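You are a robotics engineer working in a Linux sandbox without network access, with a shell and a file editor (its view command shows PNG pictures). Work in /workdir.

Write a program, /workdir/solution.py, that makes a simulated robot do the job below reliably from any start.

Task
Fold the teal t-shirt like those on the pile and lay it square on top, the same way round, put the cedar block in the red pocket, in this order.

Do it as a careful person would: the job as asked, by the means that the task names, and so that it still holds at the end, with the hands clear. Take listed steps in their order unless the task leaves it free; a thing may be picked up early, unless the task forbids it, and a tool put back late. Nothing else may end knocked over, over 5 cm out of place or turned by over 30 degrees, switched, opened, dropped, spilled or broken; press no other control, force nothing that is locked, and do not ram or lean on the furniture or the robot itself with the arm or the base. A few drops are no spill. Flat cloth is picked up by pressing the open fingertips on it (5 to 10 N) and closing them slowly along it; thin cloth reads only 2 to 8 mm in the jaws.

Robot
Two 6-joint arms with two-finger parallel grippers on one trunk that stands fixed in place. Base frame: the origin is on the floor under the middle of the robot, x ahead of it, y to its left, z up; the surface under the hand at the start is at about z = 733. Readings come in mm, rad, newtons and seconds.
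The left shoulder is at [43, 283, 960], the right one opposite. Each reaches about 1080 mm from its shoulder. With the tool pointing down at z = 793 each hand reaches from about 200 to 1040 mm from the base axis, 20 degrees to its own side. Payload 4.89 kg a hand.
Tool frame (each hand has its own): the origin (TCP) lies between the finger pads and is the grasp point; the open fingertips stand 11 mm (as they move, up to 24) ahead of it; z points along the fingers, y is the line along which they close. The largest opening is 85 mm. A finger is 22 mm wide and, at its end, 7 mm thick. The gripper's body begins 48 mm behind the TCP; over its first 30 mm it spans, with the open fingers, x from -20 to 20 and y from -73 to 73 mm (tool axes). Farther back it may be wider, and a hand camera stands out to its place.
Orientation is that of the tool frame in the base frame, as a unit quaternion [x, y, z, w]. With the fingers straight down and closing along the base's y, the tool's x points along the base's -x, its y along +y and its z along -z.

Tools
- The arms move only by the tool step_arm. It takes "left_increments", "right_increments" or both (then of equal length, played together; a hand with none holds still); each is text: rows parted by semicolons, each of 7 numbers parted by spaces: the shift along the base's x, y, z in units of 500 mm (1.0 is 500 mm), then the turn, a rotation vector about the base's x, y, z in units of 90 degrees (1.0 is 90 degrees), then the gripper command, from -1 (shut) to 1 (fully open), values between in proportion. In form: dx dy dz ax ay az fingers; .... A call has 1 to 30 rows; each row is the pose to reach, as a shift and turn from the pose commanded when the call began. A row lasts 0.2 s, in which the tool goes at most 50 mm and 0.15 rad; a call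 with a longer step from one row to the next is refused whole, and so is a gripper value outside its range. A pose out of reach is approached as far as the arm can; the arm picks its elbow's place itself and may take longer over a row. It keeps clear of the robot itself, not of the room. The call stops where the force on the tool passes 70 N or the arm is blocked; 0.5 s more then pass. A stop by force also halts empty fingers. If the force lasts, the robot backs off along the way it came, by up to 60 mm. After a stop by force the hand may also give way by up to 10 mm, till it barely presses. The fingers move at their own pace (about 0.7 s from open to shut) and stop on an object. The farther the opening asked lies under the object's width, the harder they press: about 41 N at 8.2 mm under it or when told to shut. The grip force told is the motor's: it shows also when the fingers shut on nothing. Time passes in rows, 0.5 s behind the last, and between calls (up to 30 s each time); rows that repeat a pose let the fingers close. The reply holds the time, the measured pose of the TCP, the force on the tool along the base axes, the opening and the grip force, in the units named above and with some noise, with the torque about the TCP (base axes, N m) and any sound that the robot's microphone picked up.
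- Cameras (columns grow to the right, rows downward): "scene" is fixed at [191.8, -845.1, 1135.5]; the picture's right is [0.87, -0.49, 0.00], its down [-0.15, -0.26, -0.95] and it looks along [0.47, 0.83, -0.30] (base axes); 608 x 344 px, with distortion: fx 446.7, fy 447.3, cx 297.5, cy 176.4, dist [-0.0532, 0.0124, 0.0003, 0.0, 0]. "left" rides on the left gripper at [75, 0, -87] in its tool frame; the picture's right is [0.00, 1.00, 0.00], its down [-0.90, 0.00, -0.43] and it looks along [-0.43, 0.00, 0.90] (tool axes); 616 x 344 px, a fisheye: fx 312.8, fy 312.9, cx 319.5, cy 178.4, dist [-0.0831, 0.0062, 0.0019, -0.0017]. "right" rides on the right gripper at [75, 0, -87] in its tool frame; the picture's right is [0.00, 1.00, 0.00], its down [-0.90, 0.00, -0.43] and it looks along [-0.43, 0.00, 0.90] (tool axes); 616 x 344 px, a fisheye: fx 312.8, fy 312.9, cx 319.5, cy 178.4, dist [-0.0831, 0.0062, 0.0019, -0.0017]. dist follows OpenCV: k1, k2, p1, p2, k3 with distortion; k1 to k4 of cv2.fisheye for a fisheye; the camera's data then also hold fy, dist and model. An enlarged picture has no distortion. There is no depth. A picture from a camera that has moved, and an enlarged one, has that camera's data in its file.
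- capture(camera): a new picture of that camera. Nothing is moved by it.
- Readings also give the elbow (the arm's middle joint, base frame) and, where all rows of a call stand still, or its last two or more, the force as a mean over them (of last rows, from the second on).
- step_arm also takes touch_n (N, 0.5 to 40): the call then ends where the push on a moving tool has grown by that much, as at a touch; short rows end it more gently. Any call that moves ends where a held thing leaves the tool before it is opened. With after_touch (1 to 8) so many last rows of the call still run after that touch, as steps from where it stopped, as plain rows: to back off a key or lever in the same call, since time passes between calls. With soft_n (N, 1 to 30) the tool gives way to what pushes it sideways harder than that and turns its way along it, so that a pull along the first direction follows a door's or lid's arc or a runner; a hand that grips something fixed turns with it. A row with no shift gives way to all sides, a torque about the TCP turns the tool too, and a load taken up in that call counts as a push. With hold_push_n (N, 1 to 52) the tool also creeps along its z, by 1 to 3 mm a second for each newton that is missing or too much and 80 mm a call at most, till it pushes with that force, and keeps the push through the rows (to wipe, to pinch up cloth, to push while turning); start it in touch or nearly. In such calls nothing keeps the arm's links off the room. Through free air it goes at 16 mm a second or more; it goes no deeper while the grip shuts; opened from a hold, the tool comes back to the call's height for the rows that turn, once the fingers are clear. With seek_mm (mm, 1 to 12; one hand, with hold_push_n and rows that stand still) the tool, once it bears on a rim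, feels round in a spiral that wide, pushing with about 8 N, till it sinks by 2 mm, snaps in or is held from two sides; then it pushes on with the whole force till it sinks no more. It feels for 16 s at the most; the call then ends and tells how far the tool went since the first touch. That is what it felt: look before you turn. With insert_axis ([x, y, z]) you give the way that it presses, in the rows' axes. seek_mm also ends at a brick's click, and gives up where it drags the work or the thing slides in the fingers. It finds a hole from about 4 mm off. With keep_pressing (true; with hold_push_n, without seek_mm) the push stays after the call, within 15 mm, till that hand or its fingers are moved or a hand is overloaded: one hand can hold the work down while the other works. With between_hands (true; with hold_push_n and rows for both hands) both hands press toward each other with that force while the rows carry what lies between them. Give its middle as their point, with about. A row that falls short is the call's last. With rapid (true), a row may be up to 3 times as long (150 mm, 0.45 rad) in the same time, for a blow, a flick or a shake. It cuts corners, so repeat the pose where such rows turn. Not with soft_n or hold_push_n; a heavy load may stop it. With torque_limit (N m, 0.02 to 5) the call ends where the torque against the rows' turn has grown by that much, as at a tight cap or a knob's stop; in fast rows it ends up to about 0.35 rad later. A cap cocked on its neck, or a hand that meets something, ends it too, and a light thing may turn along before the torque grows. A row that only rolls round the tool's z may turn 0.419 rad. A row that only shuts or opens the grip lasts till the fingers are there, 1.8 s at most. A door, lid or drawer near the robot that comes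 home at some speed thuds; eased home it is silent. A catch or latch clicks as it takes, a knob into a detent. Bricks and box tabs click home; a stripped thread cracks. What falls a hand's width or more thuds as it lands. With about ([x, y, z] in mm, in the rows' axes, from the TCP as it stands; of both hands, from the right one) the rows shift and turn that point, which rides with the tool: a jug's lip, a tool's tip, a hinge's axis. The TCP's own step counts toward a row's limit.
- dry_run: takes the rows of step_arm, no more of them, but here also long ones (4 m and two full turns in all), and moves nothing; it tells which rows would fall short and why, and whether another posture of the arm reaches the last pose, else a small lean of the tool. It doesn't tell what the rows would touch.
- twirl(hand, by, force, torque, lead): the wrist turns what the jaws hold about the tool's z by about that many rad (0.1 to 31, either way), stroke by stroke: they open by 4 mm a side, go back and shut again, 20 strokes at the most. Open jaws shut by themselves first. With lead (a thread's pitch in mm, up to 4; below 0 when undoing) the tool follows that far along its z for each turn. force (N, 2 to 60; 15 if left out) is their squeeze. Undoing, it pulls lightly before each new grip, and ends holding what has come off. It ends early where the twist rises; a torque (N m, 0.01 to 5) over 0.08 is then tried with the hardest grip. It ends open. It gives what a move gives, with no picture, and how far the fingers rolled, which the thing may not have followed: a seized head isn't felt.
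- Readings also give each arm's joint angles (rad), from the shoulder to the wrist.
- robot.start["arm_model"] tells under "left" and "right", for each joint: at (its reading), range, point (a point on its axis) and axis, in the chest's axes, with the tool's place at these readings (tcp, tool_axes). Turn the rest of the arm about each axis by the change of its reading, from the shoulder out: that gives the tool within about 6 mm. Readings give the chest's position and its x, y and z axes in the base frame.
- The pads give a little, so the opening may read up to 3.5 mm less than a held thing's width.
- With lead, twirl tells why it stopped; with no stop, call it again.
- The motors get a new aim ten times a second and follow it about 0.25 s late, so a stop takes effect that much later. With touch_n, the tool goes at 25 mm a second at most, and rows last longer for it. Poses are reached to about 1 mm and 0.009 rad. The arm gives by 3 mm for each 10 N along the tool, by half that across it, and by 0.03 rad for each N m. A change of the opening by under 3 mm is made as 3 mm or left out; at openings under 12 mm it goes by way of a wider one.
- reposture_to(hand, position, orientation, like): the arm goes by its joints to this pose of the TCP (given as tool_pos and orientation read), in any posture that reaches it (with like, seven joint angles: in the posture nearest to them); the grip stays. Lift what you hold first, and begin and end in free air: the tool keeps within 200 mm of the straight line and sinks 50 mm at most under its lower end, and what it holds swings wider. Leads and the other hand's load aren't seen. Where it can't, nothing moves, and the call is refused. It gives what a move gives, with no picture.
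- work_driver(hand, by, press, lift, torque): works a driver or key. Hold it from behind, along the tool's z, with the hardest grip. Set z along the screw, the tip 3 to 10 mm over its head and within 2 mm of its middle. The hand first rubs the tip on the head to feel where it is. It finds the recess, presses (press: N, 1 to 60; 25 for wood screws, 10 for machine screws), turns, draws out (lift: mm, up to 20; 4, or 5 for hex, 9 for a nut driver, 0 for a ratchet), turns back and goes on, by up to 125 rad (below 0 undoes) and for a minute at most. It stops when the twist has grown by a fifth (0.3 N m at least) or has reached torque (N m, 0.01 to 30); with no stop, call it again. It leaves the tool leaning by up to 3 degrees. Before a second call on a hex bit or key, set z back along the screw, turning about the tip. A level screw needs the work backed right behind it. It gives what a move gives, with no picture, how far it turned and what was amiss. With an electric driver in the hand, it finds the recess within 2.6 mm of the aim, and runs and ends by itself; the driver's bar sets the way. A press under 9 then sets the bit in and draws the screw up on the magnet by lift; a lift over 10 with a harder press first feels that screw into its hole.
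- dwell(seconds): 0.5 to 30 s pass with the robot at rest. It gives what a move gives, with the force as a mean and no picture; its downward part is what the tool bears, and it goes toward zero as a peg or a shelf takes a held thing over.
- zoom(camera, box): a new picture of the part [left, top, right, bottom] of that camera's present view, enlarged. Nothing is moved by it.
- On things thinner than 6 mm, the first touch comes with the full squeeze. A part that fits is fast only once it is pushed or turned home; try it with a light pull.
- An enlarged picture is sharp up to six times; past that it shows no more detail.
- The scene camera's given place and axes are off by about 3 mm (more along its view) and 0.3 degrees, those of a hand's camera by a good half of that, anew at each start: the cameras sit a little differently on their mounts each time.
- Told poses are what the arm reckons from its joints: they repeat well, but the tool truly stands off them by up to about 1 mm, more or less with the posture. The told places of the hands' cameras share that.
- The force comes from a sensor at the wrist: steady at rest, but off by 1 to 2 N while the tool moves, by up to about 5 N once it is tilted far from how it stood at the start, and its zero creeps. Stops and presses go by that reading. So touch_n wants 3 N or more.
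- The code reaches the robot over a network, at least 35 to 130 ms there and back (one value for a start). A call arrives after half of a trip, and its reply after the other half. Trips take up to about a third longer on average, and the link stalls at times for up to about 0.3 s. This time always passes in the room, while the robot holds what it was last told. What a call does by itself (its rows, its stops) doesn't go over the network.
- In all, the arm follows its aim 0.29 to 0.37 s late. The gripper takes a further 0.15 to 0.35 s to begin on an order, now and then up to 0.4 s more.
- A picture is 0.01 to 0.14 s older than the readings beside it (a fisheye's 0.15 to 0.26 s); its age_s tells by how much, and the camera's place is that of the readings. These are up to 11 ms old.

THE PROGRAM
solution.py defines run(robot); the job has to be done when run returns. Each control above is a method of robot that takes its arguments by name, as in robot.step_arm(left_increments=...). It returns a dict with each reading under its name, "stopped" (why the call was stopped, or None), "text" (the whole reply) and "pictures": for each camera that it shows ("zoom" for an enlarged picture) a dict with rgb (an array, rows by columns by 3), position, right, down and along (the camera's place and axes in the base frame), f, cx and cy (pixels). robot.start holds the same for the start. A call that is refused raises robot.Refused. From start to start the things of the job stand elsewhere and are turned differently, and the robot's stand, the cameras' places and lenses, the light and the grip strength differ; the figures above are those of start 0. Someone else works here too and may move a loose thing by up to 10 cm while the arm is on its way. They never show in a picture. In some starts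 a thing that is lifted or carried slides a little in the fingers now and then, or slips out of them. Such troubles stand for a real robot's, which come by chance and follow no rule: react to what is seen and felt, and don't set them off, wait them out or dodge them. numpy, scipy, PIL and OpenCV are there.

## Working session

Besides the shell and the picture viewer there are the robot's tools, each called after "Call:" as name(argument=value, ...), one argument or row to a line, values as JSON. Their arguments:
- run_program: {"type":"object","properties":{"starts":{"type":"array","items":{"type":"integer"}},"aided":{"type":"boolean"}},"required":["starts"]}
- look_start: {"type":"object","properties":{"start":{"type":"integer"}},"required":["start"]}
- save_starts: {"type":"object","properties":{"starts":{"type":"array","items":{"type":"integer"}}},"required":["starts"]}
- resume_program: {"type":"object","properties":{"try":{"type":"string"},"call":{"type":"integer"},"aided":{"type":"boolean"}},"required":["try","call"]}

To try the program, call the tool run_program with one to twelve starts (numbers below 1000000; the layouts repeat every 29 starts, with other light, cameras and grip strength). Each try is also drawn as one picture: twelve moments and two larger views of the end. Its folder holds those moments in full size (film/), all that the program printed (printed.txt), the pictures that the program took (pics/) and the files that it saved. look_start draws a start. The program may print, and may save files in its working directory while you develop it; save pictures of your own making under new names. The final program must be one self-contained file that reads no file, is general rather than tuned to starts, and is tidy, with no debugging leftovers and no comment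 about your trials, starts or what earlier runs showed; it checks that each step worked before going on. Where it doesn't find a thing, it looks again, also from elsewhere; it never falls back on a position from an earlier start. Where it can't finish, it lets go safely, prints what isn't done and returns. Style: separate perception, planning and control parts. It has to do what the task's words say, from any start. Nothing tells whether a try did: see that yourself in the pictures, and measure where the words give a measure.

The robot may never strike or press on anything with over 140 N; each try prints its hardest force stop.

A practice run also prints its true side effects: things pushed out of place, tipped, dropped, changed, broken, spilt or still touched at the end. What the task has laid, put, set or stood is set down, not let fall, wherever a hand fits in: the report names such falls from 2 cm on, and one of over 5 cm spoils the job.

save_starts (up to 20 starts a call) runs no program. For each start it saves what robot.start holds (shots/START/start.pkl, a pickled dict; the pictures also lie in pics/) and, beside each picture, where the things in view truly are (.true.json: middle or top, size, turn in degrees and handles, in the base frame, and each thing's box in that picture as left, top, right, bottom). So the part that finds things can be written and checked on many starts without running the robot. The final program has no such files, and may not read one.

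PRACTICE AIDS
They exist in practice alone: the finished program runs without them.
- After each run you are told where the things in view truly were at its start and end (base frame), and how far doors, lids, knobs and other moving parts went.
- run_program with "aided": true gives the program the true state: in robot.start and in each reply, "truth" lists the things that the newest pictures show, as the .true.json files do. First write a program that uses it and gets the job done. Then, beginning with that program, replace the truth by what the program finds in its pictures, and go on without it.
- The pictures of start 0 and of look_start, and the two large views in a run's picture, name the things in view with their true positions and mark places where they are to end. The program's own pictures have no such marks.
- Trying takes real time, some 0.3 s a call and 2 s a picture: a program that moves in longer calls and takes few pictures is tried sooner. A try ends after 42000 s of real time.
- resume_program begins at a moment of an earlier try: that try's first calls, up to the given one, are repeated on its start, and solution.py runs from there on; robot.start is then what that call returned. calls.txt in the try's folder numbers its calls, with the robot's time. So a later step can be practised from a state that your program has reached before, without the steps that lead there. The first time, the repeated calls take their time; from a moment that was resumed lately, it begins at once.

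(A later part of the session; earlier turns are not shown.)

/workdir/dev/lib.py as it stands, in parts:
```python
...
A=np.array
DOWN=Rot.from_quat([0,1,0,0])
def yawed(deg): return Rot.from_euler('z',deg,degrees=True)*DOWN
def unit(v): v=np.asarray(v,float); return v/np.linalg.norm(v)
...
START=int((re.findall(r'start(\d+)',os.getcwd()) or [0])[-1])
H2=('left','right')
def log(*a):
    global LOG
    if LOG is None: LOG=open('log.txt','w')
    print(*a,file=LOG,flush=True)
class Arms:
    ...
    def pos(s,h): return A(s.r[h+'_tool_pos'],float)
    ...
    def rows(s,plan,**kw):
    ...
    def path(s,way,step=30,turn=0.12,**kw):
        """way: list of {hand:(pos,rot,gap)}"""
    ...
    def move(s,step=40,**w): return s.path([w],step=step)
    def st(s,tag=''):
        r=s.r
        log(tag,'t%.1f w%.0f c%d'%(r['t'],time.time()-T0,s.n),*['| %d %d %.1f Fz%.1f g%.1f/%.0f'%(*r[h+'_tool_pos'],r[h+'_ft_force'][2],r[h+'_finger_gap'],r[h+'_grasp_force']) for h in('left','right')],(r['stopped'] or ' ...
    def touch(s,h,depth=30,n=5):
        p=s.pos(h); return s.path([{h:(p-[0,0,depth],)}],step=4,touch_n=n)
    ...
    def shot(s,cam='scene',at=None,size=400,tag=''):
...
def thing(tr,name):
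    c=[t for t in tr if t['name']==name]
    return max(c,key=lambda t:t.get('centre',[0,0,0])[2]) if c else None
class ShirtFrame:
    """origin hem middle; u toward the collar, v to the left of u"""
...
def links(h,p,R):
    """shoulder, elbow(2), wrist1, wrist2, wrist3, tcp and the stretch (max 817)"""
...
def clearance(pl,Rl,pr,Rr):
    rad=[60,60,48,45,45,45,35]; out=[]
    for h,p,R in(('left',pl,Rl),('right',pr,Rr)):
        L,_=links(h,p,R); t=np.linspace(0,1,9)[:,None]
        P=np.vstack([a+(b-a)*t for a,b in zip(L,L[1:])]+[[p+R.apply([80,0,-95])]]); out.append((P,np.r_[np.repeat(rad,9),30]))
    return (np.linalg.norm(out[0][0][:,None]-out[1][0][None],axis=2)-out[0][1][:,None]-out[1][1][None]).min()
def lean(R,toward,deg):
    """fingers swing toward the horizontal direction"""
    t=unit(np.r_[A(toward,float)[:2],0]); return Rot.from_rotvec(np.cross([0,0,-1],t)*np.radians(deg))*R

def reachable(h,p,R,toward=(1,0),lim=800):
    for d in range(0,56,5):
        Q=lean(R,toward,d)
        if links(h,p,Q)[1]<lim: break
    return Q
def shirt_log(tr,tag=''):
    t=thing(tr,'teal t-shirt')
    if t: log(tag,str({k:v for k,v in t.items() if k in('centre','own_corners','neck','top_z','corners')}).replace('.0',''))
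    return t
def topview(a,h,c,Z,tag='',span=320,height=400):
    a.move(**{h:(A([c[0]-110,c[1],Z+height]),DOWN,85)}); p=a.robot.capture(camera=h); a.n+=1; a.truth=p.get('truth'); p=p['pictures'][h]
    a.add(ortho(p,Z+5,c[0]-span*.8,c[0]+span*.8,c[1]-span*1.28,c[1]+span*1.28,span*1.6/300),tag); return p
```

```bash
cd /workdir; cat > dev/show.py <<'E'
import sys,glob,cv2,numpy as np,os
n=int(sys.argv[1]); ds=sorted(glob.glob('/workdir/runs/*'))[-n:]; ims=[]
for d in ds:
    print('##',os.path.basename(d))
    if os.path.exists(d+'/log.txt'): print(''.join(l[:330].rstrip()+'\n' for l in open(d+'/log.txt')),end='')
    ims+=[cv2.imread(f) for f in sorted(glob.glob(d+'/sheet*.jpg'))]
im=np.vstack(ims); f=float(sys.argv[2]) if len(sys.argv)>2 else 1
if im.shape[0]>1500:
    k=(len(ims)+1)//2; a,b=np.vstack(ims[:k]),np.vstack(ims[k:]); h=max(len(a),len(b))
    im=np.hstack([np.pad(x,((0,h-len(x)),(0,0),(0,0))) for x in(a,b)]); f*=.68
cv2.imwrite('/workdir/dev/v.jpg',cv2.resize(im,None,fx=f,fy=f,interpolation=cv2.INTER_AREA))
E
python3 dev/show.py 4
```

```text
## 006_start11
wall 9360.42869591713
 t5.8 w8 c1 | 538 18 773.6 Fz0.0 g30.5/0 | 941 17 773.3 Fz0.2 g29.7/0
touch t7.4 w22 c2 | 539 18 763.2 Fz2.0 g30.5/0 | 941 17 773.3 Fz0.3 g29.7/1 stopped in row 5 (left hand): the force on the too
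touch t8.9 w49 c3 | 538 18 763.5 Fz0.9 g30.5/1 | 941 17 765.5 Fz2.0 g29.7/0 stopped in row 5 (right hand): the force on the to
press t9.8 w60 c4 | 539 18 763.0 Fz3.5 g30.5/1 | 941 17 765.3 Fz4.3 g29.7/0
shut t11.8 w85 c5 | 539 18 763.5 Fz6.3 g3.1/20 | 941 17 765.8 Fz7.1 g2.8/32
 t14.3 w112 c6 | 507 79 961.5 Fz-0.8 g3.1/20 | 912 77 960.6 Fz-0.3 g2.8/32
 t19.7 w167 c8 | 435 310 1141.1 Fz-0.5 g3.1/20 | 433 -94 1141.2 Fz-0.4 g2.8/31
 t25.9 w223 c12 | 824 311 771.4 Fz0.4 g3.1/20 | 823 -94 771.9 Fz0.6 g2.8/31
 t31.9 w245 c15 | 500 438 1036.9 Fz0.0 g30.5/0 | 550 -41 1036.5 Fz-0.1 g29.7/0
 {'centre': [712, 126, 742], 'corners': [[586, -104, 739], [832, -101, 743], [828, 320, 746], [500, 242, 742]], 'top_z': 756, 'own_corners': [[763, -105, 745], [586, -104, 739], [500, 242, 742], [671, 243, 745]], 'neck': [750, 324, 739]}
 t35.5 w249 c18 | 500 437 1036.8 Fz-0.9 g30.5/0 | 624 108 1137.3 Fz-0.2 g85.1/0
## 006_start40
wall 9359.662219762802
 t3.3 w4 c1 | 539 18 772.7 Fz-0.4 g30.1/0 | 941 17 772.9 Fz0.7 g30.1/0
press t5.1 w18 c2 | 539 18 762.6 Fz8.6 g30.4/0 | 945 17 765.4 Fz6.6 g30.1/1
shut t7.7 w59 c3 | 539 18 763.4 Fz8.2 g4.3/8 | 946 18 765.9 Fz7.8 g3.6/9
 t10.2 w102 c4 | 507 78 961.2 Fz-1.1 g4.0/7 | 918 77 959.2 Fz0.2 g3.6/8
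 t15.8 w200 c6 | 434 313 1140.5 Fz-0.9 g4.0/7 | 433 -97 1141.6 Fz-0.5 g3.2/7
 t22.0 w301 c10 | 824 313 771.6 Fz-0.7 g4.0/7 | 823 -97 772.1 Fz0.3 g3.2/7
 t27.8 w322 c13 | 499 438 1037.0 Fz-0.4 g30.1/0 | 550 -41 1037.2 Fz-0.7 g30.1/0
 {'centre': [714, 128, 742], 'corners': [[596, -105, 750], [832, -97, 746], [829, 322, 745], [502, 236, 742]], 'top_z': 757, 'own_corners': [[760, -102, 749], [601, -105, 739], [502, 236, 742], [670, 247, 748]], 'neck': [749, 326, 739]}
 t31.4 w326 c16 | 500 437 1037.0 Fz-0.3 g30.1/0 | 624 108 1136.8 Fz-0.5 g85.1/0
## 006_start69
wall 9360.601551055908
 t4.9 w3 c1 | 538 18 773.3 Fz0.5 g43.9/0 | 940 17 773.2 Fz-0.2 g45.2/0
touch t6.5 w15 c2 | 538 18 762.4 Fz1.6 g43.9/0 | 940 17 772.9 Fz-0.6 g45.2/0 stopped in row 5 (left hand): the force on the too
touch t8.1 w34 c3 | 538 18 762.5 Fz1.1 g43.9/1 | 941 18 763.6 Fz0.7 g45.2/0 stopped in row 5 (right hand): the force on the to
press t8.9 w46 c4 | 538 18 762.1 Fz3.3 g43.9/0 | 941 18 763.3 Fz2.6 g45.2/1
shut t21.2 w169 c5 | 539 18 764.4 Fz6.4 g3.1/23 | 940 18 765.3 Fz5.7 g3.1/31
 t23.7 w191 c6 | 507 79 961.5 Fz-0.4 g3.1/22 | 912 77 960.6 Fz-1.5 g3.1/30
 t29.1 w234 c8 | 434 309 1140.8 Fz-0.7 g3.1/23 | 434 -93 1141.4 Fz-0.2 g3.1/30
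 t35.4 w292 c12 | 823 310 770.4 Fz0.7 g3.1/23 | 824 -95 771.4 Fz0.5 g3.1/30
 t40.9 w311 c15 | 500 438 1036.8 Fz-0.3 g30.3/0 | 550 -42 1036.4 Fz-0.9 g30.3/0
 {'centre': [722, 124, 742], 'corners': [[598, -108, 750], [837, -103, 750], [823, 323, 746], [514, 232, 743]], 'top_z': 761, 'own_corners': [[767, -102, 745], [603, -108, 739], [514, 232, 743], [680, 241, 749]], 'neck': [752, 322, 739]}
 t44.4 w314 c18 | 500 438 1037.2 Fz-0.3 g30.3/0 | 624 108 1138.2 Fz-0.6 g85.3/0
## 006_start98
wall 9360.292870759964
 t3.5 w2 c1 | 539 18 772.8 Fz0.3 g30.4/0 | 941 17 773.6 Fz-0.2 g30.4/0
touch t5.0 w14 c2 | 539 18 763.6 Fz1.6 g30.4/0 | 941 17 773.4 Fz-0.2 g30.4/0 stopped in row 5 (left hand): the force on the too
touch t6.5 w34 c3 | 539 18 763.9 Fz0.8 g30.4/0 | 941 17 764.9 Fz1.4 g30.4/0 stopped in row 5 (right hand): the force on the to
press t7.4 w47 c4 | 539 18 763.4 Fz2.8 g30.4/0 | 941 17 764.7 Fz3.4 g30.4/0
shut t9.0 w73 c5 | 540 18 763.8 Fz7.3 g2.1/82 | 941 17 765.3 Fz5.3 g2.5/82
 t11.5 w96 c6 | 507 79 961.0 Fz-0.4 g2.1/82 | 913 77 960.7 Fz-1.3 g2.5/82
 t16.2 w136 c8 | 854 309 1141.0 Fz-0.6 g2.1/81 | 854 -93 1141.5 Fz-0.6 g2.1/81
 t22.2 w190 c12 | 484 311 771.8 Fz0.1 g2.1/82 | 485 -94 771.7 Fz1.5 g2.1/82
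 t26.6 w206 c15 | 499 437 1036.3 Fz-0.6 g30.0/0 | 549 -41 1037.1 Fz-0.5 g30.0/0
 {'centre': [595, 127, 743], 'corners': [[717, -106, 746], [816, 238, 745], [480, 318, 754], [478, -97, 747]], 'top_z': 760, 'own_corners': [[533, -104, 739], [717, -106, 746], [816, 238, 745], [615, 238, 739]], 'neck': [565, 326, 739]}
 t30.1 w209 c18 | 500 437 1036.2 Fz-0.3 g30.0/0 | 624 108 1136.1 Fz-0.1 g85.1/0
```

View /workdir/dev/v.jpg

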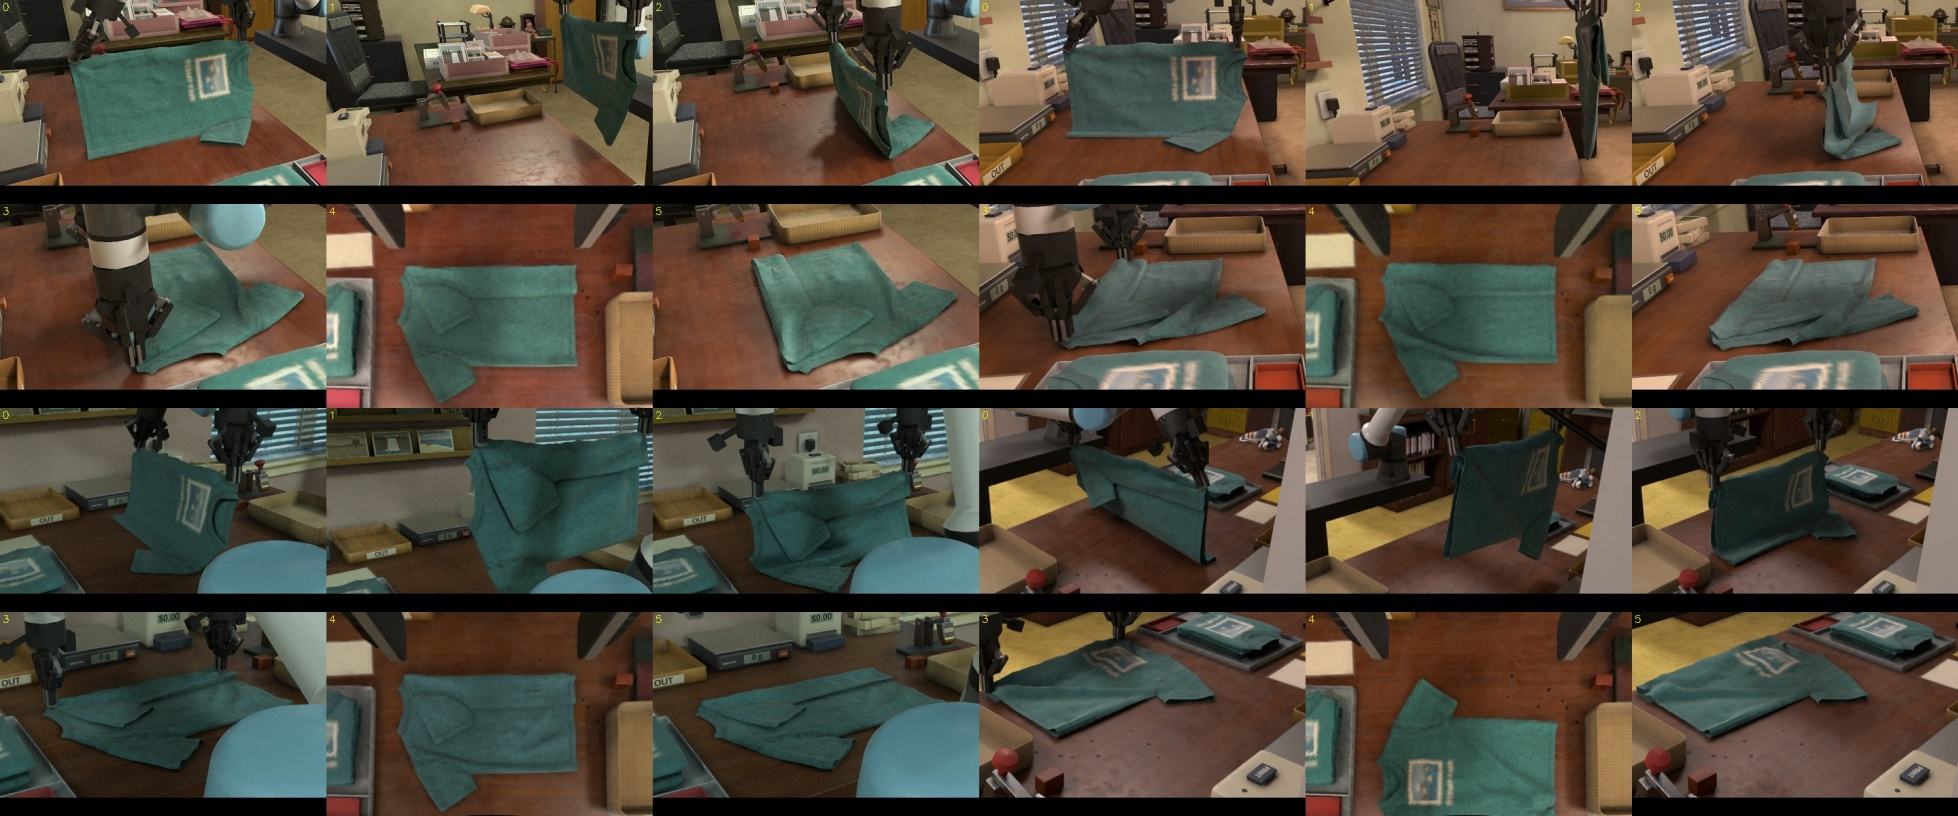

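```bash
cd /workdir
cat > dev/t.py <<'E'
import sys; sys.path.insert(0,'dev')
from lib import *
for x in (520,640,720):
  for ln in (0,15,30):
    print(x,ln,[(int(clearance(A([x+140,y,760]),yawed(180),A([x,y,760]),lean(DOWN,[1,0],ln))),int(links('left',[x+140,y,760],DOWN)[1])) for y in(-200,-100,0,100,200,300,400)])
E
python3 dev/t.py
```

```text
520 0 [(-4, 753), (-14, 683), (-25, 621), (-37, 568), (-46, 526), (-49, 498), (-52, 487)]
520 15 [(45, 753), (36, 683), (27, 621), (19, 568), (13, 526), (11, 498), (7, 487)]
520 30 [(70, 753), (70, 683), (70, 621), (70, 568), (67, 526), (65, 498), (61, 487)]
640 0 [(-12, 841), (-21, 779), (-31, 723), (-40, 677), (-47, 642), (-49, 618), (-51, 609)]
640 15 [(38, 841), (30, 779), (23, 723), (17, 677), (12, 642), (11, 618), (8, 609)]
640 30 [(70, 841), (70, 779), (70, 723), (70, 677), (66, 642), (65, 618), (59, 609)]
720 0 [(-16, 904), (-25, 845), (-33, 794), (-42, 752), (-48, 720), (-49, 699), (-51, 690)]
720 15 [(35, 904), (28, 845), (21, 794), (16, 752), (12, 720), (11, 699), (9, 690)]
720 30 [(70, 904), (70, 845), (70, 794), (69, 752), (66, 720), (65, 699), (49, 690)]
```

```bash
cd /workdir; cat >> dev/lib.py <<'E'
def press_shut(a,hs,gap,depth=20,extra=2):
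    for h in hs: a.touch(h,depth,4)
    a.path([{h:(a.pos(h)-[0,0,extra],) for h in hs}])
    a.rows({h:[(a.pos(h)-[0,0,1],a.rot(h),0)] for h in hs}); a.st('shut')
def let_go(a,hs,gap=30,up=70):
    a.path([{h:(None,None,gap) for h in hs}]); a.path([{h:(a.pos(h)-a.rot(h).apply([0,0,up]),) for h in hs}])
def Rz(d): return Rot.from_euler('z',d,degrees=True)
def angle(v): return np.degrees(np.arctan2(v[1],v[0]))
def wrap(d): return (d+180)%360-180
E
cat > solution.py <<'E'
import sys; sys.path.insert(0,'/workdir/dev')
from lib import *
def run(robot):
    V=START//29%8
    drag,half_mode,edge,tilt=[(0,'c','fold',0),(60,'c','fold',35),(120,'h','fold',0),(60,'h','open',0),(60,'c','open',0),(60,'c','side',0),(120,'h','fold',35),(0,'h','side',0)][V]
    log(drag,half_mode,edge,tilt)
    a=Arms(robot); tr=robot.start['truth']; T=thing(tr,'teal t-shirt'); S=ShirtFrame(T); Z=thing(tr,'cedar block')['foot_top_z'][0]
    pile=thing(tr,'folded teal t-shirt'); st=a.st; a.st=lambda *x:None
    C=S(225,0,Z+100); E=C[0]-280; yc=C[1]; gap=30; W=186
    P={'left':S(420,98,Z+34),'right':S(18,98,Z+34)}
    R={h:reachable(h,P[h],DOWN) for h in P}
    a.path([{h:(P[h]+[0,0,100],R[h],gap) for h in P},{h:(P[h],) for h in P}],step=45)
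    press_shut(a,H2,gap)
    p0={h:a.pos(h) for h in P}; mid=(p0['left']+p0['right'])/2; half=(p0['left']-p0['right'])/2; half[2]=0; half*=1+4/400
    def both(m,ang,ln=0):
        Q=Rz(ang); o={}
        for h,sg in(('left',1),('right',-1)):
            p=A(m,float)+sg*Q.apply(half); o[h]=(p,reachable(h,p,Q*DOWN))
        return o
    x0=E-20; y0=yc-10
    a.path([both(mid+[0,5,60],0),both(mid+[-30,60,200],0),both([mid[0]-60,yc,Z+24+330],-20),both([(mid[0]+x0)/2-30,yc,Z+24+375],-55),both([x0,y0,Z+24+375],-90)],step=35)
    a.path([both([x0+60,y0,Z+24+335],-90),both([x0+220,y0,Z+24+175],-90),both([E+350,y0,Z+24+40],-90),both([E+390,y0,Z+24+10],-90)],step=25)
    let_go(a,H2); xf=E+390+9
    # ---- second side
    r=robot.capture(camera='scene'); T=thing(r['truth'],'teal t-shirt'); shirt_log(r['truth'],'1')
    oc=A(T['own_corners']); hem=min(oc[:2],key=lambda p:p[0]); tip=min(oc[2:],key=lambda p:p[0]); yh=hem[1]; yn=T['neck'][1]
    P={'left':A([tip[0]+20,tip[1]-8,Z+34]),'right':A([hem[0]+14,hem[1]+16,Z+34])}
    a.path([{h:(P[h]+[0,0,70],yawed(-90),gap) for h in P},{h:(P[h],) for h in P}],step=45)
    press_shut(a,H2,gap); xf-=drag
    D={'left':252+98-20,'right':166+98-14}   # along the cloth from the far fold to the grip
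    p={h:a.pos(h) for h in P}; way=[]
    if drag:
        for h in P: p[h][0]=xf-D[h]+10
        way.append({h:(p[h]+[0,0,8],) for h in P})
    for f in np.linspace(0,1,7)[1:]:
        w={}
        for h in P:
            xe=xf-(2*W-D[h]+12); L=xe-p[h][0]
            w[h]=(A([p[h][0]+L*(1-np.cos(np.pi*f))/2,p[h][1],Z+24+0.36*L*np.sin(np.pi*f)+f*(22 if h=='left' else 14)]),)
        way.append(w)
    a.path(way,step=20); let_go(a,H2)
    Cs=A([xf-93,(yh+yn)/2,Z])
    a.move(left=([500,yc+330,Z+300],DOWN)); topview(a,'right',Cs,Z,f'V{V}',span=190,height=330); shirt_log(a.truth,'2')
    # ---- half fold
    ys,ye=(yn-15,yh+15) if half_mode=='c' else (yh+15,yn-15)
    P={'left':A([xf-24,ys,Z+48]),'right':A([xf-W+24,ys,Z+48])}; R={'left':yawed(179),'right':lean(DOWN,[1,0],30)}
    a.path([{'right':(P['right']+[-80,0,150],R['right'],36),'left':(None,yawed(90),36)},{h:(P[h]+[0,0,70],R[h],36) for h in P},{h:(P[h],) for h in P}],step=45)
    press_shut(a,H2,36,30,3); st('half')
    p={h:a.pos(h) for h in P}; L=ye-ys; way=[]
    for f in np.linspace(0,1,9)[1:]:
        way.append({h:(A([p[h][0],ys+L*(1-np.cos(np.pi*f))/2,p[h][2]+0.38*abs(L)*np.sin(np.pi*f)+f*22]),) for h in P})
    a.path(way,step=25); st('over'); let_go(a,H2)
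    sg=np.sign(L); yfold=(ys+ye)/2; yopen=ye+sg*15; Cs=A([xf-93,(yfold+yopen)/2,Z])
    a.move(left=([600,yc+400,Z+300],DOWN),right=([450,Cs[1]-100,Z+250],DOWN)); topview(a,'right',Cs,Z,span=150,height=300); T=shirt_log(a.truth,'3')
    # ---- transfer
    pc=A(pile['corners'])[:,:2]; far=pc[np.argsort(pc[:,0])[2:]]; d=far[0]-far[1]; u=unit([abs(d[1]),-d[0]*np.sign(d[1])]); ctr=far.mean(0)-95*u; zt=pile['top_z']
    ax=A([0,sg])  # fold -> open end
    n={'fold':ax,'open':-ax,'side':A([1.,0])}[edge]; Lh=W if edge=='side' else abs(yopen-yfold)+5
    g=Cs[:2]-n*Lh/2; flip=half_mode=='h'
    rot=wrap(angle(u)-angle(ax)); 
    if edge=='side': n2=Rz(rot).apply([*n,0])[:2]*(-1 if flip else 1)
    else:
        n2=Rz(rot).apply([*n,0])[:2]
        if flip: rot=wrap(rot+180)
    yaw0=min([wrap(angle(n)+90),wrap(angle(n)-90)],key=lambda y:max(abs(y),abs(y+rot)))
    G=56; R0=lean(yawed(yaw0),n,tilt); t=np.radians(tilt)
    tipc=np.r_[g+n*14,Z+22+(G/2+7)*np.sin(t)+(8 if tilt==0 else -12)]
    p=tipc-R0.apply([0,0,20])
    a.path([{'right':([480,-150,Z+300],yawed(30)),'left':(p+[0,0,120],R0,G)},{'left':(p,)}],step=45)
    press_shut(a,['left'],G,35,3); st('grip'); p=a.pos('left')
    a.path([{'left':(p+[*(n*15),50],)},{'left':(p+[*(n*70),150],yawed(yaw0))},{'left':(np.r_[g+n*Lh*.7,zt+Lh+45],)}],step=25)
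    a.shot(at=a.pos('left')-[0,0,130],size=250)
    g2=ctr-n2*Lh/2+n2*14; R1=yawed(yaw0+rot)
    a.path([{'left':(np.r_[g2+n2*(Lh-5),zt+Lh+45],R1)}],step=25)
    a.shot(at=a.pos('left')-[0,0,130],size=250)
    way=[]; Lq=Lh-10
    for f in (0,.15,.35,.6,.85,1):
        xx=Lq*(1-f); zz=.5*Lq*(1-f)+.5*Lq*np.sqrt(1-f*f); Q=lean(R1,n2,tilt*min(1,f*1.5))
        way.append({'left':(np.r_[g2+n2*xx,zt+zz+6+(10 if tilt else 0)]-Q.apply([0,0,23]),Q)})
    a.path(way,step=15); st('laid'); a.shot(at=np.r_[ctr,zt],size=200); let_go(a,['left'],40)
    a.move(left=(None,DOWN)); topview(a,'left',np.r_[ctr+[60,0],Z],zt+10,span=170,height=250); shirt_log(a.truth,'4'); log(ctr,u); st()
E
```

```text
(no output)
```

Call:
run_program(
  starts=[11,40,69,98,127,156,185,214],
  aided=true,
)

```text
start 11: the program ran to its end; ended at 103 s after 47 calls; force stops 0; side effects: none; picture: runs/007_start11/film.png
truly, at the start (base frame, mm): teal t-shirt middle [728.0, 108.0, 740.0], its own corners (two of the hem, then the upper outer ends) [[959.0, -59.0, 739.0], [960.0, 274.0, 740.0], [614.0, 361.0, 740.0], [613.0, -144.0, 740.0]], the middle of its top edge [525.0, 109.0, 739.0], 100% lying open; cedar block middle [813.0, -212.0, 751.0], turned 177.0 degrees; red pocket top [500.0, 484.0, 742.0], turned -92.0 degrees; folded teal t-shirt middle [674.0, 515.0, 771.0]; folded teal t-shirt middle [668.0, 521.0, 751.0]; keeping tray middle [635.0, 520.0, 745.0], turned -92.0 degrees; sleeved postcard middle [880.0, 475.0, 738.0], turned 93.0 degrees; lot ticket middle [876.0, 645.0, 738.0], turned -90.0 degrees; library seal press lever middle [794.0, 823.0, 870.0], turned to -0.0 degrees (shut 0.0, open 26.0)
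truly, at the end (base frame, mm): teal t-shirt middle [644.0, 512.0, 794.0], its own corners (two of the hem, then the upper outer ends) [[738.0, 520.0, 802.0], [755.0, 500.0, 796.0], [631.0, 503.0, 778.0], [689.0, 468.0, 791.0]], the middle of its top edge [747.0, 523.0, 783.0], 23% lying open; cedar block middle [813.0, -212.0, 751.0], turned 177.0 degrees; red pocket top [500.0, 484.0, 742.0], turned -92.0 degrees; folded teal t-shirt middle [674.0, 515.0, 770.0]; folded teal t-shirt middle [668.0, 521.0, 751.0]; keeping tray middle [635.0, 520.0, 745.0], turned -92.0 degrees; shallow basket middle [620.0, -298.0, 762.0], turned -89.0 degrees; library seal press lever middle [794.0, 823.0, 870.0], turned to -0.0 degrees (shut 0.0, open 26.0); sleeved postcard middle [880.0, 475.0, 738.0], turned 93.0 degrees; lot ticket middle [876.0, 645.0, 738.0], turned -90.0 degrees; library seal press seal die middle [821.0, 824.0, 796.0], slid to -0.0 (shut 0.0, open 16.0)
truly, parts that move: library seal press lever turns from 0 (shut) to 26 (open) degrees: -0 at the start, -0 to -0 on the way, -0 at the end; postal scale tare key slides from 0 (shut) to 3 (open) mm: -0 at the start, -0 to -0 on the way, -0 at the end; postage printer print key slides from 0 (shut) to 3 (open) mm: -0 at the start, -0 to -0 on the way, -0 at the end; desk right top drawer slides from 0 (shut) to 360 (open) mm: 0 at the start, 0 to 0 on the way, 0 at the end; numbering press knob turns from 0 (shut) to 18 (open) degrees: -0 at the start, -0 to -0 on the way, -0 at the end; desk right second drawer slides from 0 (shut) to 360 (open) mm: 0 at the start, 0 to 0 on the way, 0 at the end; sleeve heat sealer bar turns from 0 (shut) to 24 (open) degrees: -0 at the start, -0 to -0 on the way, -0 at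 the end; library seal press seal die slides from 0 (shut) to 16 (open) mm: -0 at the start, -0 to -0 on the way, -0 at the end

start 40: the program ran to its end; ended at 106 s after 47 calls; force stops 0; side effects: none; picture: runs/007_start40/film.png
truly, at the start (base frame, mm): teal t-shirt middle [728.0, 108.0, 740.0], its own corners (two of the hem, then the upper outer ends) [[959.0, -59.0, 739.0], [960.0, 274.0, 740.0], [614.0, 361.0, 740.0], [612.0, -144.0, 740.0]], the middle of its top edge [525.0, 109.0, 739.0], 100% lying open; cedar block middle [813.0, -212.0, 751.0], turned 177.0 degrees; red pocket top [500.0, 484.0, 742.0], turned -92.0 degrees; shallow basket middle [620.0, -298.0, 762.0], turned -89.0 degrees; folded teal t-shirt middle [674.0, 515.0, 771.0]; keeping tray middle [635.0, 520.0, 745.0], turned -92.0 degrees; folded teal t-shirt middle [668.0, 521.0, 751.0]; numbering press knob middle [846.0, -326.0, 813.0], turned to -0.0 degrees (shut 0.0, open 18.0); numbering press middle [850.0, -326.0, 780.0], turned -88.0 degrees; desk right top drawer middle [647.0, -165.0, 584.0], slid to 0.0 (shut 0.0, open 360.0); sleeved postcard middle [880.0, 475.0, 738.0], turned 93.0 degrees
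truly, at the end (base frame, mm): teal t-shirt middle [698.0, 101.0, 744.0], its own corners (two of the hem, then the upper outer ends) [[709.0, -122.0, 746.0], [665.0, -114.0, 754.0], [735.0, 200.0, 764.0], [640.0, 219.0, 749.0]], the middle of its top edge [702.0, 296.0, 739.0], 50% lying open; cedar block middle [813.0, -212.0, 751.0], turned 177.0 degrees; red pocket top [500.0, 484.0, 742.0], turned -92.0 degrees; folded teal t-shirt middle [674.0, 515.0, 771.0]; folded teal t-shirt middle [668.0, 521.0, 751.0]; keeping tray middle [635.0, 520.0, 745.0], turned -92.0 degrees; shallow basket middle [620.0, -298.0, 762.0], turned -89.0 degrees; library seal press lever middle [794.0, 823.0, 870.0], turned to -0.0 degrees (shut 0.0, open 26.0); sleeved postcard middle [880.0, 475.0, 738.0], turned 93.0 degrees; lot ticket middle [876.0, 645.0, 738.0], turned -90.0 degrees; library seal press seal die middle [821.0, 824.0, 796.0], slid to -0.0 (shut 0.0, open 16.0)
truly, parts that move: numbering press knob turns from 0 (shut) to 18 (open) degrees: -0 at the start, -0 to -0 on the way, -0 at the end; desk right top drawer slides from 0 (shut) to 360 (open) mm: 0 at the start, 0 to 0 on the way, 0 at the end; postal scale tare key slides from 0 (shut) to 3 (open) mm: -0 at the start, -0 to -0 on the way, -0 at the end; postage printer print key slides from 0 (shut) to 3 (open) mm: -0 at the start, -0 to -0 on the way, -0 at the end; desk right second drawer slides from 0 (shut) to 360 (open) mm: 0 at the start, 0 to 0 on the way, 0 at the end; library seal press lever turns from 0 (shut) to 26 (open) degrees: -0 at the start, -0 to -0 on the way, -0 at the end; sleeve heat sealer bar turns from 0 (shut) to 24 (open) degrees: -0 at the start, -0 to -0 on the way, -0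 at the end; library seal press seal die slides from 0 (shut) to 16 (open) mm: -0 at the start, -0 to -0 on the way, -0 at the end

start 69: the program ran to its end; ended at 101 s after 47 calls; force stops 0; side effects: none; picture: runs/007_start69/film.png
truly, at the start (base frame, mm): teal t-shirt middle [728.0, 108.0, 740.0], its own corners (two of the hem, then the upper outer ends) [[959.0, -59.0, 739.0], [960.0, 274.0, 740.0], [614.0, 361.0, 740.0], [612.0, -144.0, 740.0]], the middle of its top edge [525.0, 109.0, 739.0], 100% lying open; cedar block middle [813.0, -212.0, 751.0], turned 177.0 degrees; red pocket top [500.0, 484.0, 742.0], turned -92.0 degrees; folded teal t-shirt middle [674.0, 515.0, 771.0]; folded teal t-shirt middle [668.0, 521.0, 751.0]; keeping tray middle [635.0, 520.0, 745.0], turned -92.0 degrees; sleeved postcard middle [880.0, 475.0, 738.0], turned 93.0 degrees; lot ticket middle [876.0, 645.0, 738.0], turned -90.0 degrees
truly, at the end (base frame, mm): teal t-shirt middle [653.0, 514.0, 791.0], its own corners (two of the hem, then the upper outer ends) [[800.0, 524.0, 794.0], [799.0, 485.0, 793.0], [598.0, 566.0, 778.0], [654.0, 460.0, 785.0]], the middle of its top edge [737.0, 516.0, 783.0], 28% lying open; cedar block middle [813.0, -212.0, 751.0], turned 177.0 degrees; red pocket top [500.0, 484.0, 742.0], turned -92.0 degrees; folded teal t-shirt middle [674.0, 515.0, 770.0]; folded teal t-shirt middle [668.0, 521.0, 751.0]; keeping tray middle [635.0, 520.0, 745.0], turned -92.0 degrees; shallow basket middle [620.0, -298.0, 762.0], turned -89.0 degrees; library seal press lever middle [794.0, 823.0, 870.0], turned to -0.0 degrees (shut 0.0, open 26.0); sleeved postcard middle [880.0, 475.0, 738.0], turned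 93.0 degrees; lot ticket middle [876.0, 645.0, 738.0], turned -90.0 degrees; library seal press seal die middle [821.0, 824.0, 796.0], slid to -0.0 (shut 0.0, open 16.0)
truly, parts that move: postal scale tare key slides from 0 (shut) to 3 (open) mm: -0 at the start, -0 to -0 on the way, -0 at the end; postage printer print key slides from 0 (shut) to 3 (open) mm: -0 at the start, -0 to -0 on the way, -0 at the end; desk right top drawer slides from 0 (shut) to 360 (open) mm: 0 at the start, 0 to 0 on the way, 0 at the end; numbering press knob turns from 0 (shut) to 18 (open) degrees: -0 at the start, -0 to -0 on the way, -0 at the end; desk right second drawer slides from 0 (shut) to 360 (open) mm: 0 at the start, 0 to 0 on the way, 0 at the end; library seal press lever turns from 0 (shut) to 26 (open) degrees: -0 at the start, -0 to -0 on the way, -0 at the end; sleeve heat sealer bar turns from 0 (shut) to 24 (open) degrees: -0 at the start, -0 to -0 on the way, -0 at the end; library seal press seal die slides from 0 (shut) to 16 (open) mm: -0 at the start, -0 to -0 on the way, -0 at the end

start 98: the program ran to its end; ended at 100 s after 47 calls; force stops 0; side effects: none; picture: runs/007_start98/film.png
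truly, at the start (base frame, mm): teal t-shirt middle [728.0, 108.0, 740.0], its own corners (two of the hem, then the upper outer ends) [[959.0, -59.0, 739.0], [960.0, 274.0, 740.0], [614.0, 361.0, 740.0], [613.0, -144.0, 740.0]], the middle of its top edge [525.0, 109.0, 739.0], 100% lying open; cedar block middle [813.0, -212.0, 751.0], turned 177.0 degrees; red pocket top [500.0, 484.0, 742.0], turned -92.0 degrees; folded teal t-shirt middle [674.0, 515.0, 771.0]; folded teal t-shirt middle [668.0, 521.0, 751.0]; keeping tray middle [635.0, 520.0, 745.0], turned -92.0 degrees; shallow basket middle [620.0, -298.0, 762.0], turned -89.0 degrees; sleeved postcard middle [880.0, 475.0, 738.0], turned 93.0 degrees; numbering press knob middle [846.0, -326.0, 813.0], turned to -0.0 degrees (shut 0.0, open 18.0)
truly, at the end (base frame, mm): teal t-shirt middle [627.0, 442.0, 786.0], its own corners (two of the hem, then the upper outer ends) [[688.0, 288.0, 742.0], [617.0, 280.0, 758.0], [564.0, 401.0, 781.0], [632.0, 496.0, 795.0]], the middle of its top edge [746.0, 502.0, 786.0], 40% lying open; cedar block middle [813.0, -212.0, 751.0], turned 177.0 degrees; red pocket top [500.0, 484.0, 742.0], turned -92.0 degrees; folded teal t-shirt middle [674.0, 515.0, 771.0]; folded teal t-shirt middle [668.0, 521.0, 751.0]; keeping tray middle [635.0, 520.0, 745.0], turned -92.0 degrees; shallow basket middle [620.0, -298.0, 762.0], turned -89.0 degrees; library seal press lever middle [794.0, 823.0, 870.0], turned to -0.0 degrees (shut 0.0, open 26.0); sleeved postcard middle [880.0, 475.0, 738.0], turned 93.0 degrees; lot ticket middle [876.0, 645.0, 738.0], turned -90.0 degrees; library seal press seal die middle [821.0, 824.0, 796.0], slid to -0.0 (shut 0.0, open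 16.0)
truly, parts that move: numbering press knob turns from 0 (shut) to 18 (open) degrees: -0 at the start, -0 to -0 on the way, -0 at the end; postal scale tare key slides from 0 (shut) to 3 (open) mm: -0 at the start, -0 to -0 on the way, -0 at the end; postage printer print key slides from 0 (shut) to 3 (open) mm: -0 at the start, -0 to -0 on the way, -0 at the end; desk right top drawer slides from 0 (shut) to 360 (open) mm: 0 at the start, 0 to 0 on the way, 0 at the end; desk right second drawer slides from 0 (shut) to 360 (open) mm: 0 at the start, 0 to 0 on the way, 0 at the end; library seal press lever turns from 0 (shut) to 26 (open) degrees: -0 at the start, -0 to -0 on the way, -0 at the end; library seal press seal die slides from 0 (shut) to 16 (open) mm: -0 at the start, -0 to -0 on the way, -0 at the end; sleeve heat sealer bar turns from 0 (shut) to 24 (open) degrees: -0 at the start, -0 to -0 on the way, -0 at the end

start 127: the program ran to its end; ended at 106 s after 47 calls; force stops 0; side effects: none; picture: runs/007_start127/film.png
truly, at the start (base frame, mm): teal t-shirt middle [728.0, 108.0, 740.0], its own corners (two of the hem, then the upper outer ends) [[959.0, -59.0, 739.0], [960.0, 274.0, 740.0], [614.0, 361.0, 740.0], [612.0, -144.0, 740.0]], the middle of its top edge [525.0, 109.0, 739.0], 100% lying open; cedar block middle [813.0, -212.0, 751.0], turned 177.0 degrees; red pocket top [500.0, 484.0, 742.0], turned -92.0 degrees; shallow basket middle [620.0, -298.0, 762.0], turned -89.0 degrees; numbering press knob middle [846.0, -326.0, 813.0], turned to -0.0 degrees (shut 0.0, open 18.0); folded teal t-shirt middle [674.0, 515.0, 771.0]; keeping tray middle [635.0, 520.0, 745.0], turned -92.0 degrees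; folded teal t-shirt middle [668.0, 521.0, 751.0]
truly, at the end (base frame, mm): teal t-shirt middle [634.0, 447.0, 781.0], its own corners (two of the hem, then the upper outer ends) [[778.0, 520.0, 798.0], [756.0, 498.0, 817.0], [626.0, 377.0, 743.0], [558.0, 356.0, 762.0]], the middle of its top edge [640.0, 361.0, 739.0], 31% lying open; cedar block middle [813.0, -212.0, 751.0], turned 177.0 degrees; red pocket top [500.0, 484.0, 742.0], turned -92.0 degrees; folded teal t-shirt middle [674.0, 515.0, 770.0]; folded teal t-shirt middle [668.0, 521.0, 751.0]; keeping tray middle [635.0, 520.0, 745.0], turned -92.0 degrees; shallow basket middle [620.0, -298.0, 762.0], turned -89.0 degrees; library seal press lever middle [794.0, 823.0, 870.0], turned to -0.0 degrees (shut 0.0, open 26.0); sleeved postcard middle [880.0, 475.0, 738.0], turned 93.0 degrees; lot ticket middle [876.0, 645.0, 738.0], turned -90.0 degrees; library seal press seal die middle [821.0, 824.0, 796.0], slid to -0.0 (shut 0.0, open 16.0)
truly, parts that move: numbering press knob turns from 0 (shut) to 18 (open) degrees: -0 at the start, -0 to -0 on the way, -0 at the end; postal scale tare key slides from 0 (shut) to 3 (open) mm: -0 at the start, -0 to -0 on the way, -0 at the end; desk right top drawer slides from 0 (shut) to 360 (open) mm: 0 at the start, 0 to 0 on the way, 0 at the end; desk right second drawer slides from 0 (shut) to 360 (open) mm: 0 at the start, 0 to 0 on the way, 0 at the end; library seal press lever turns from 0 (shut) to 26 (open) degrees: -0 at the start, -0 to -0 on the way, -0 at the end; library seal press seal die slides from 0 (shut) to 16 (open) mm: -0 at the start, -0 to -0 on the way, -0 at the end; sleeve heat sealer bar turns from 0 (shut) to 24 (open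) degrees: -0 at the start, -0 to -0 on the way, -0 at the end

start 156: the program ran to its end; ended at 102 s after 47 calls; force stops 0; side effects: none; picture: runs/007_start156/film.png
truly, at the start (base frame, mm): teal t-shirt middle [728.0, 108.0, 740.0], its own corners (two of the hem, then the upper outer ends) [[959.0, -59.0, 739.0], [960.0, 274.0, 740.0], [614.0, 361.0, 740.0], [613.0, -144.0, 740.0]], the middle of its top edge [525.0, 109.0, 739.0], 100% lying open; cedar block middle [813.0, -212.0, 751.0], turned 177.0 degrees; red pocket top [500.0, 484.0, 742.0], turned -92.0 degrees; keeping tray middle [635.0, 520.0, 745.0], turned -92.0 degrees; folded teal t-shirt middle [674.0, 515.0, 771.0]; shallow basket middle [620.0, -298.0, 762.0], turned -89.0 degrees; folded teal t-shirt middle [668.0, 521.0, 751.0]; numbering press knob middle [846.0, -326.0, 813.0], turned to -0.0 degrees (shut 0.0, open 18.0)
truly, at the end (base frame, mm): teal t-shirt middle [648.0, 520.0, 802.0], its own corners (two of the hem, then the upper outer ends) [[706.0, 523.0, 789.0], [744.0, 479.0, 807.0], [652.0, 547.0, 780.0], [578.0, 511.0, 784.0]], the middle of its top edge [628.0, 429.0, 780.0], 21% lying open; cedar block middle [813.0, -212.0, 751.0], turned 177.0 degrees; red pocket top [500.0, 484.0, 742.0], turned -92.0 degrees; folded teal t-shirt middle [674.0, 516.0, 770.0]; folded teal t-shirt middle [668.0, 521.0, 751.0]; keeping tray middle [635.0, 520.0, 745.0], turned -92.0 degrees; shallow basket middle [620.0, -298.0, 762.0], turned -89.0 degrees; library seal press lever middle [794.0, 823.0, 870.0], turned to -0.0 degrees (shut 0.0, open 26.0); sleeved postcard middle [880.0, 475.0, 738.0], turned 93.0 degrees; lot ticket middle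 [876.0, 645.0, 738.0], turned -90.0 degrees; library seal press seal die middle [821.0, 824.0, 796.0], slid to -0.0 (shut 0.0, open 16.0)
truly, parts that move: numbering press knob turns from 0 (shut) to 18 (open) degrees: -0 at the start, -0 to -0 on the way, -0 at the end; postal scale tare key slides from 0 (shut) to 3 (open) mm: -0 at the start, -0 to -0 on the way, -0 at the end; postage printer print key slides from 0 (shut) to 3 (open) mm: -0 at the start, -0 to -0 on the way, -0 at the end; desk right top drawer slides from 0 (shut) to 360 (open) mm: 0 at the start, 0 to 0 on the way, 0 at the end; desk right second drawer slides from 0 (shut) to 360 (open) mm: 0 at the start, 0 to 0 on the way, 0 at the end; library seal press lever turns from 0 (shut) to 26 (open) degrees: -0 at the start, -0 to -0 on the way, -0 at the end; library seal press seal die slides from 0 (shut) to 16 (open) mm: -0 at the start, -0 to -0 on the way, -0 at the end

start 185: the program ran to its end; ended at 100 s after 47 calls; force stops 0; side effects: none; picture: runs/007_start185/film.png
truly, at the start (base frame, mm): teal t-shirt middle [728.0, 108.0, 740.0], its own corners (two of the hem, then the upper outer ends) [[959.0, -59.0, 739.0], [960.0, 274.0, 740.0], [614.0, 361.0, 740.0], [613.0, -144.0, 740.0]], the middle of its top edge [525.0, 109.0, 739.0], 100% lying open; cedar block middle [813.0, -212.0, 751.0], turned 177.0 degrees; red pocket top [500.0, 484.0, 742.0], turned -92.0 degrees; keeping tray middle [635.0, 520.0, 745.0], turned -92.0 degrees; folded teal t-shirt middle [674.0, 515.0, 771.0]; folded teal t-shirt middle [668.0, 521.0, 751.0]; shallow basket middle [620.0, -298.0, 762.0], turned -89.0 degrees
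truly, at the end (base frame, mm): teal t-shirt middle [636.0, 114.0, 745.0], its own corners (two of the hem, then the upper outer ends) [[631.0, -102.0, 746.0], [623.0, -109.0, 759.0], [693.0, 212.0, 765.0], [591.0, 229.0, 758.0]], the middle of its top edge [630.0, 308.0, 739.0], 48% lying open; cedar block middle [813.0, -212.0, 751.0], turned 177.0 degrees; red pocket top [500.0, 484.0, 742.0], turned -92.0 degrees; folded teal t-shirt middle [674.0, 515.0, 771.0]; folded teal t-shirt middle [668.0, 521.0, 751.0]; keeping tray middle [635.0, 520.0, 745.0], turned -92.0 degrees; shallow basket middle [620.0, -298.0, 762.0], turned -89.0 degrees; library seal press lever middle [794.0, 823.0, 870.0], turned to -0.0 degrees (shut 0.0, open 26.0); sleeved postcard middle [880.0, 475.0, 738.0], turned 93.0 degrees; lot ticket middle [876.0, 645.0, 738.0], turned -90.0 degrees; library seal press seal die middle [821.0, 824.0, 796.0], slid to -0.0 (shut 0.0, open 16.0)
truly, parts that move: postal scale tare key slides from 0 (shut) to 3 (open) mm: -0 at the start, -0 to -0 on the way, -0 at the end; desk right top drawer slides from 0 (shut) to 360 (open) mm: 0 at the start, 0 to 0 on the way, 0 at the end; numbering press knob turns from 0 (shut) to 18 (open) degrees: -0 at the start, -0 to -0 on the way, -0 at the end; postage printer print key slides from 0 (shut) to 3 (open) mm: -0 at the start, -0 to -0 on the way, -0 at the end; desk right second drawer slides from 0 (shut) to 360 (open) mm: 0 at the start, 0 to 0 on the way, 0 at the end; library seal press lever turns from 0 (shut) to 26 (open) degrees: -0 at the start, -0 to -0 on the way, -0 at the end; sleeve heat sealer bar turns from 0 (shut) to 24 (open) degrees: -0 at the start, -0 to -0 on the way, -0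 at the end; library seal press seal die slides from 0 (shut) to 16 (open) mm: -0 at the start, -0 to -0 on the way, -0 at the end

start 214: the program crashed; ended at 53 s after 23 calls; force stops 0; side effects: none; picture: runs/007_start214/film.png
truly, at the start (base frame, mm): teal t-shirt middle [728.0, 108.0, 740.0], its own corners (two of the hem, then the upper outer ends) [[959.0, -59.0, 739.0], [960.0, 274.0, 740.0], [614.0, 361.0, 740.0], [612.0, -144.0, 740.0]], the middle of its top edge [525.0, 109.0, 739.0], 100% lying open; cedar block middle [813.0, -212.0, 751.0], turned 177.0 degrees; red pocket top [500.0, 484.0, 742.0], turned -92.0 degrees; folded teal t-shirt middle [674.0, 515.0, 771.0]; shallow basket middle [620.0, -298.0, 762.0], turned -89.0 degrees; folded teal t-shirt middle [668.0, 521.0, 751.0]; keeping tray middle [635.0, 520.0, 745.0], turned -92.0 degrees; numbering press knob middle [846.0, -326.0, 813.0], turned to -0.0 degrees (shut 0.0, open 18.0)
truly, at the end (base frame, mm): teal t-shirt middle [756.0, 112.0, 745.0], its own corners (two of the hem, then the upper outer ends) [[776.0, -113.0, 746.0], [718.0, -113.0, 761.0], [790.0, 209.0, 766.0], [701.0, 229.0, 754.0]], the middle of its top edge [749.0, 310.0, 739.0], 50% lying open; cedar block middle [813.0, -212.0, 751.0], turned 177.0 degrees; red pocket top [500.0, 484.0, 742.0], turned -92.0 degrees; shallow basket middle [620.0, -298.0, 762.0], turned -89.0 degrees; numbering press knob middle [846.0, -326.0, 813.0], turned to -0.0 degrees (shut 0.0, open 18.0); desk right top drawer middle [647.0, -165.0, 584.0], slid to 0.0 (shut 0.0, open 360.0); postal scale tare key middle [1007.0, 40.0, 759.0], slid to -0.0 (shut 0.0, open 3.0); numbering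 press middle [850.0, -326.0, 780.0], turned -88.0 degrees; postage printer print key middle [1106.0, -109.0, 868.0], slid to -0.0 (shut 0.0, open 3.0); postal scale middle [1112.0, 111.0, 761.0], turned -88.0 degrees; postage printer middle [1119.0, -109.0, 800.0], turned -88.0 degrees
truly, parts that move: numbering press knob turns from 0 (shut) to 18 (open) degrees: -0 at the start, -0 to -0 on the way, -0 at the end; postal scale tare key slides from 0 (shut) to 3 (open) mm: -0 at the start, -0 to -0 on the way, -0 at the end; postage printer print key slides from 0 (shut) to 3 (open) mm: -0 at the start, -0 to -0 on the way, -0 at the end; desk right top drawer slides from 0 (shut) to 360 (open) mm: 0 at the start, 0 to 0 on the way, 0 at the end; desk right second drawer slides from 0 (shut) to 360 (open) mm: 0 at the start, 0 to 0 on the way, 0 at the end
Traceback (most recent call last):
  File "solution.py", line 47, in run
    a.path([{'right':(P['right']+[-80,0,150],R['right'],36),'left':(None,yawed(90),36)},{h:(P[h]+[0,0,70],R[h],36) for h in P},{h:(P[h],) for h in P}],step=45)
    ~~~~~~^^^^^^^^^^^^^^^^^^^^^^^^^^^^^^^^^^^^^^^^^^^^^^^^^^^^^^^^^^^^^^^^^^^^^^^^^^^^^^^^^^^^^^^^^^^^^^^^^^^^^^^^^^^^^^^^^^^^^^^^^^^^^^^^^^^^^^^^^^^^^^^^^^^^^
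  File "/workdir/dev/lib.py", line 55, in path
    return s.rows(plan,**kw)
           ~~~~~~^^^^^^^^^^^
  File "/workdir/dev/lib.py", line 34, in rows
    s.r=s.robot.step_arm(**args,**kw); s.n+=1
        ~~~~~~~~~~~~~~~~^^^^^^^^^^^^^
Refused: row 1 steps farther than a row can; nothing moved
```

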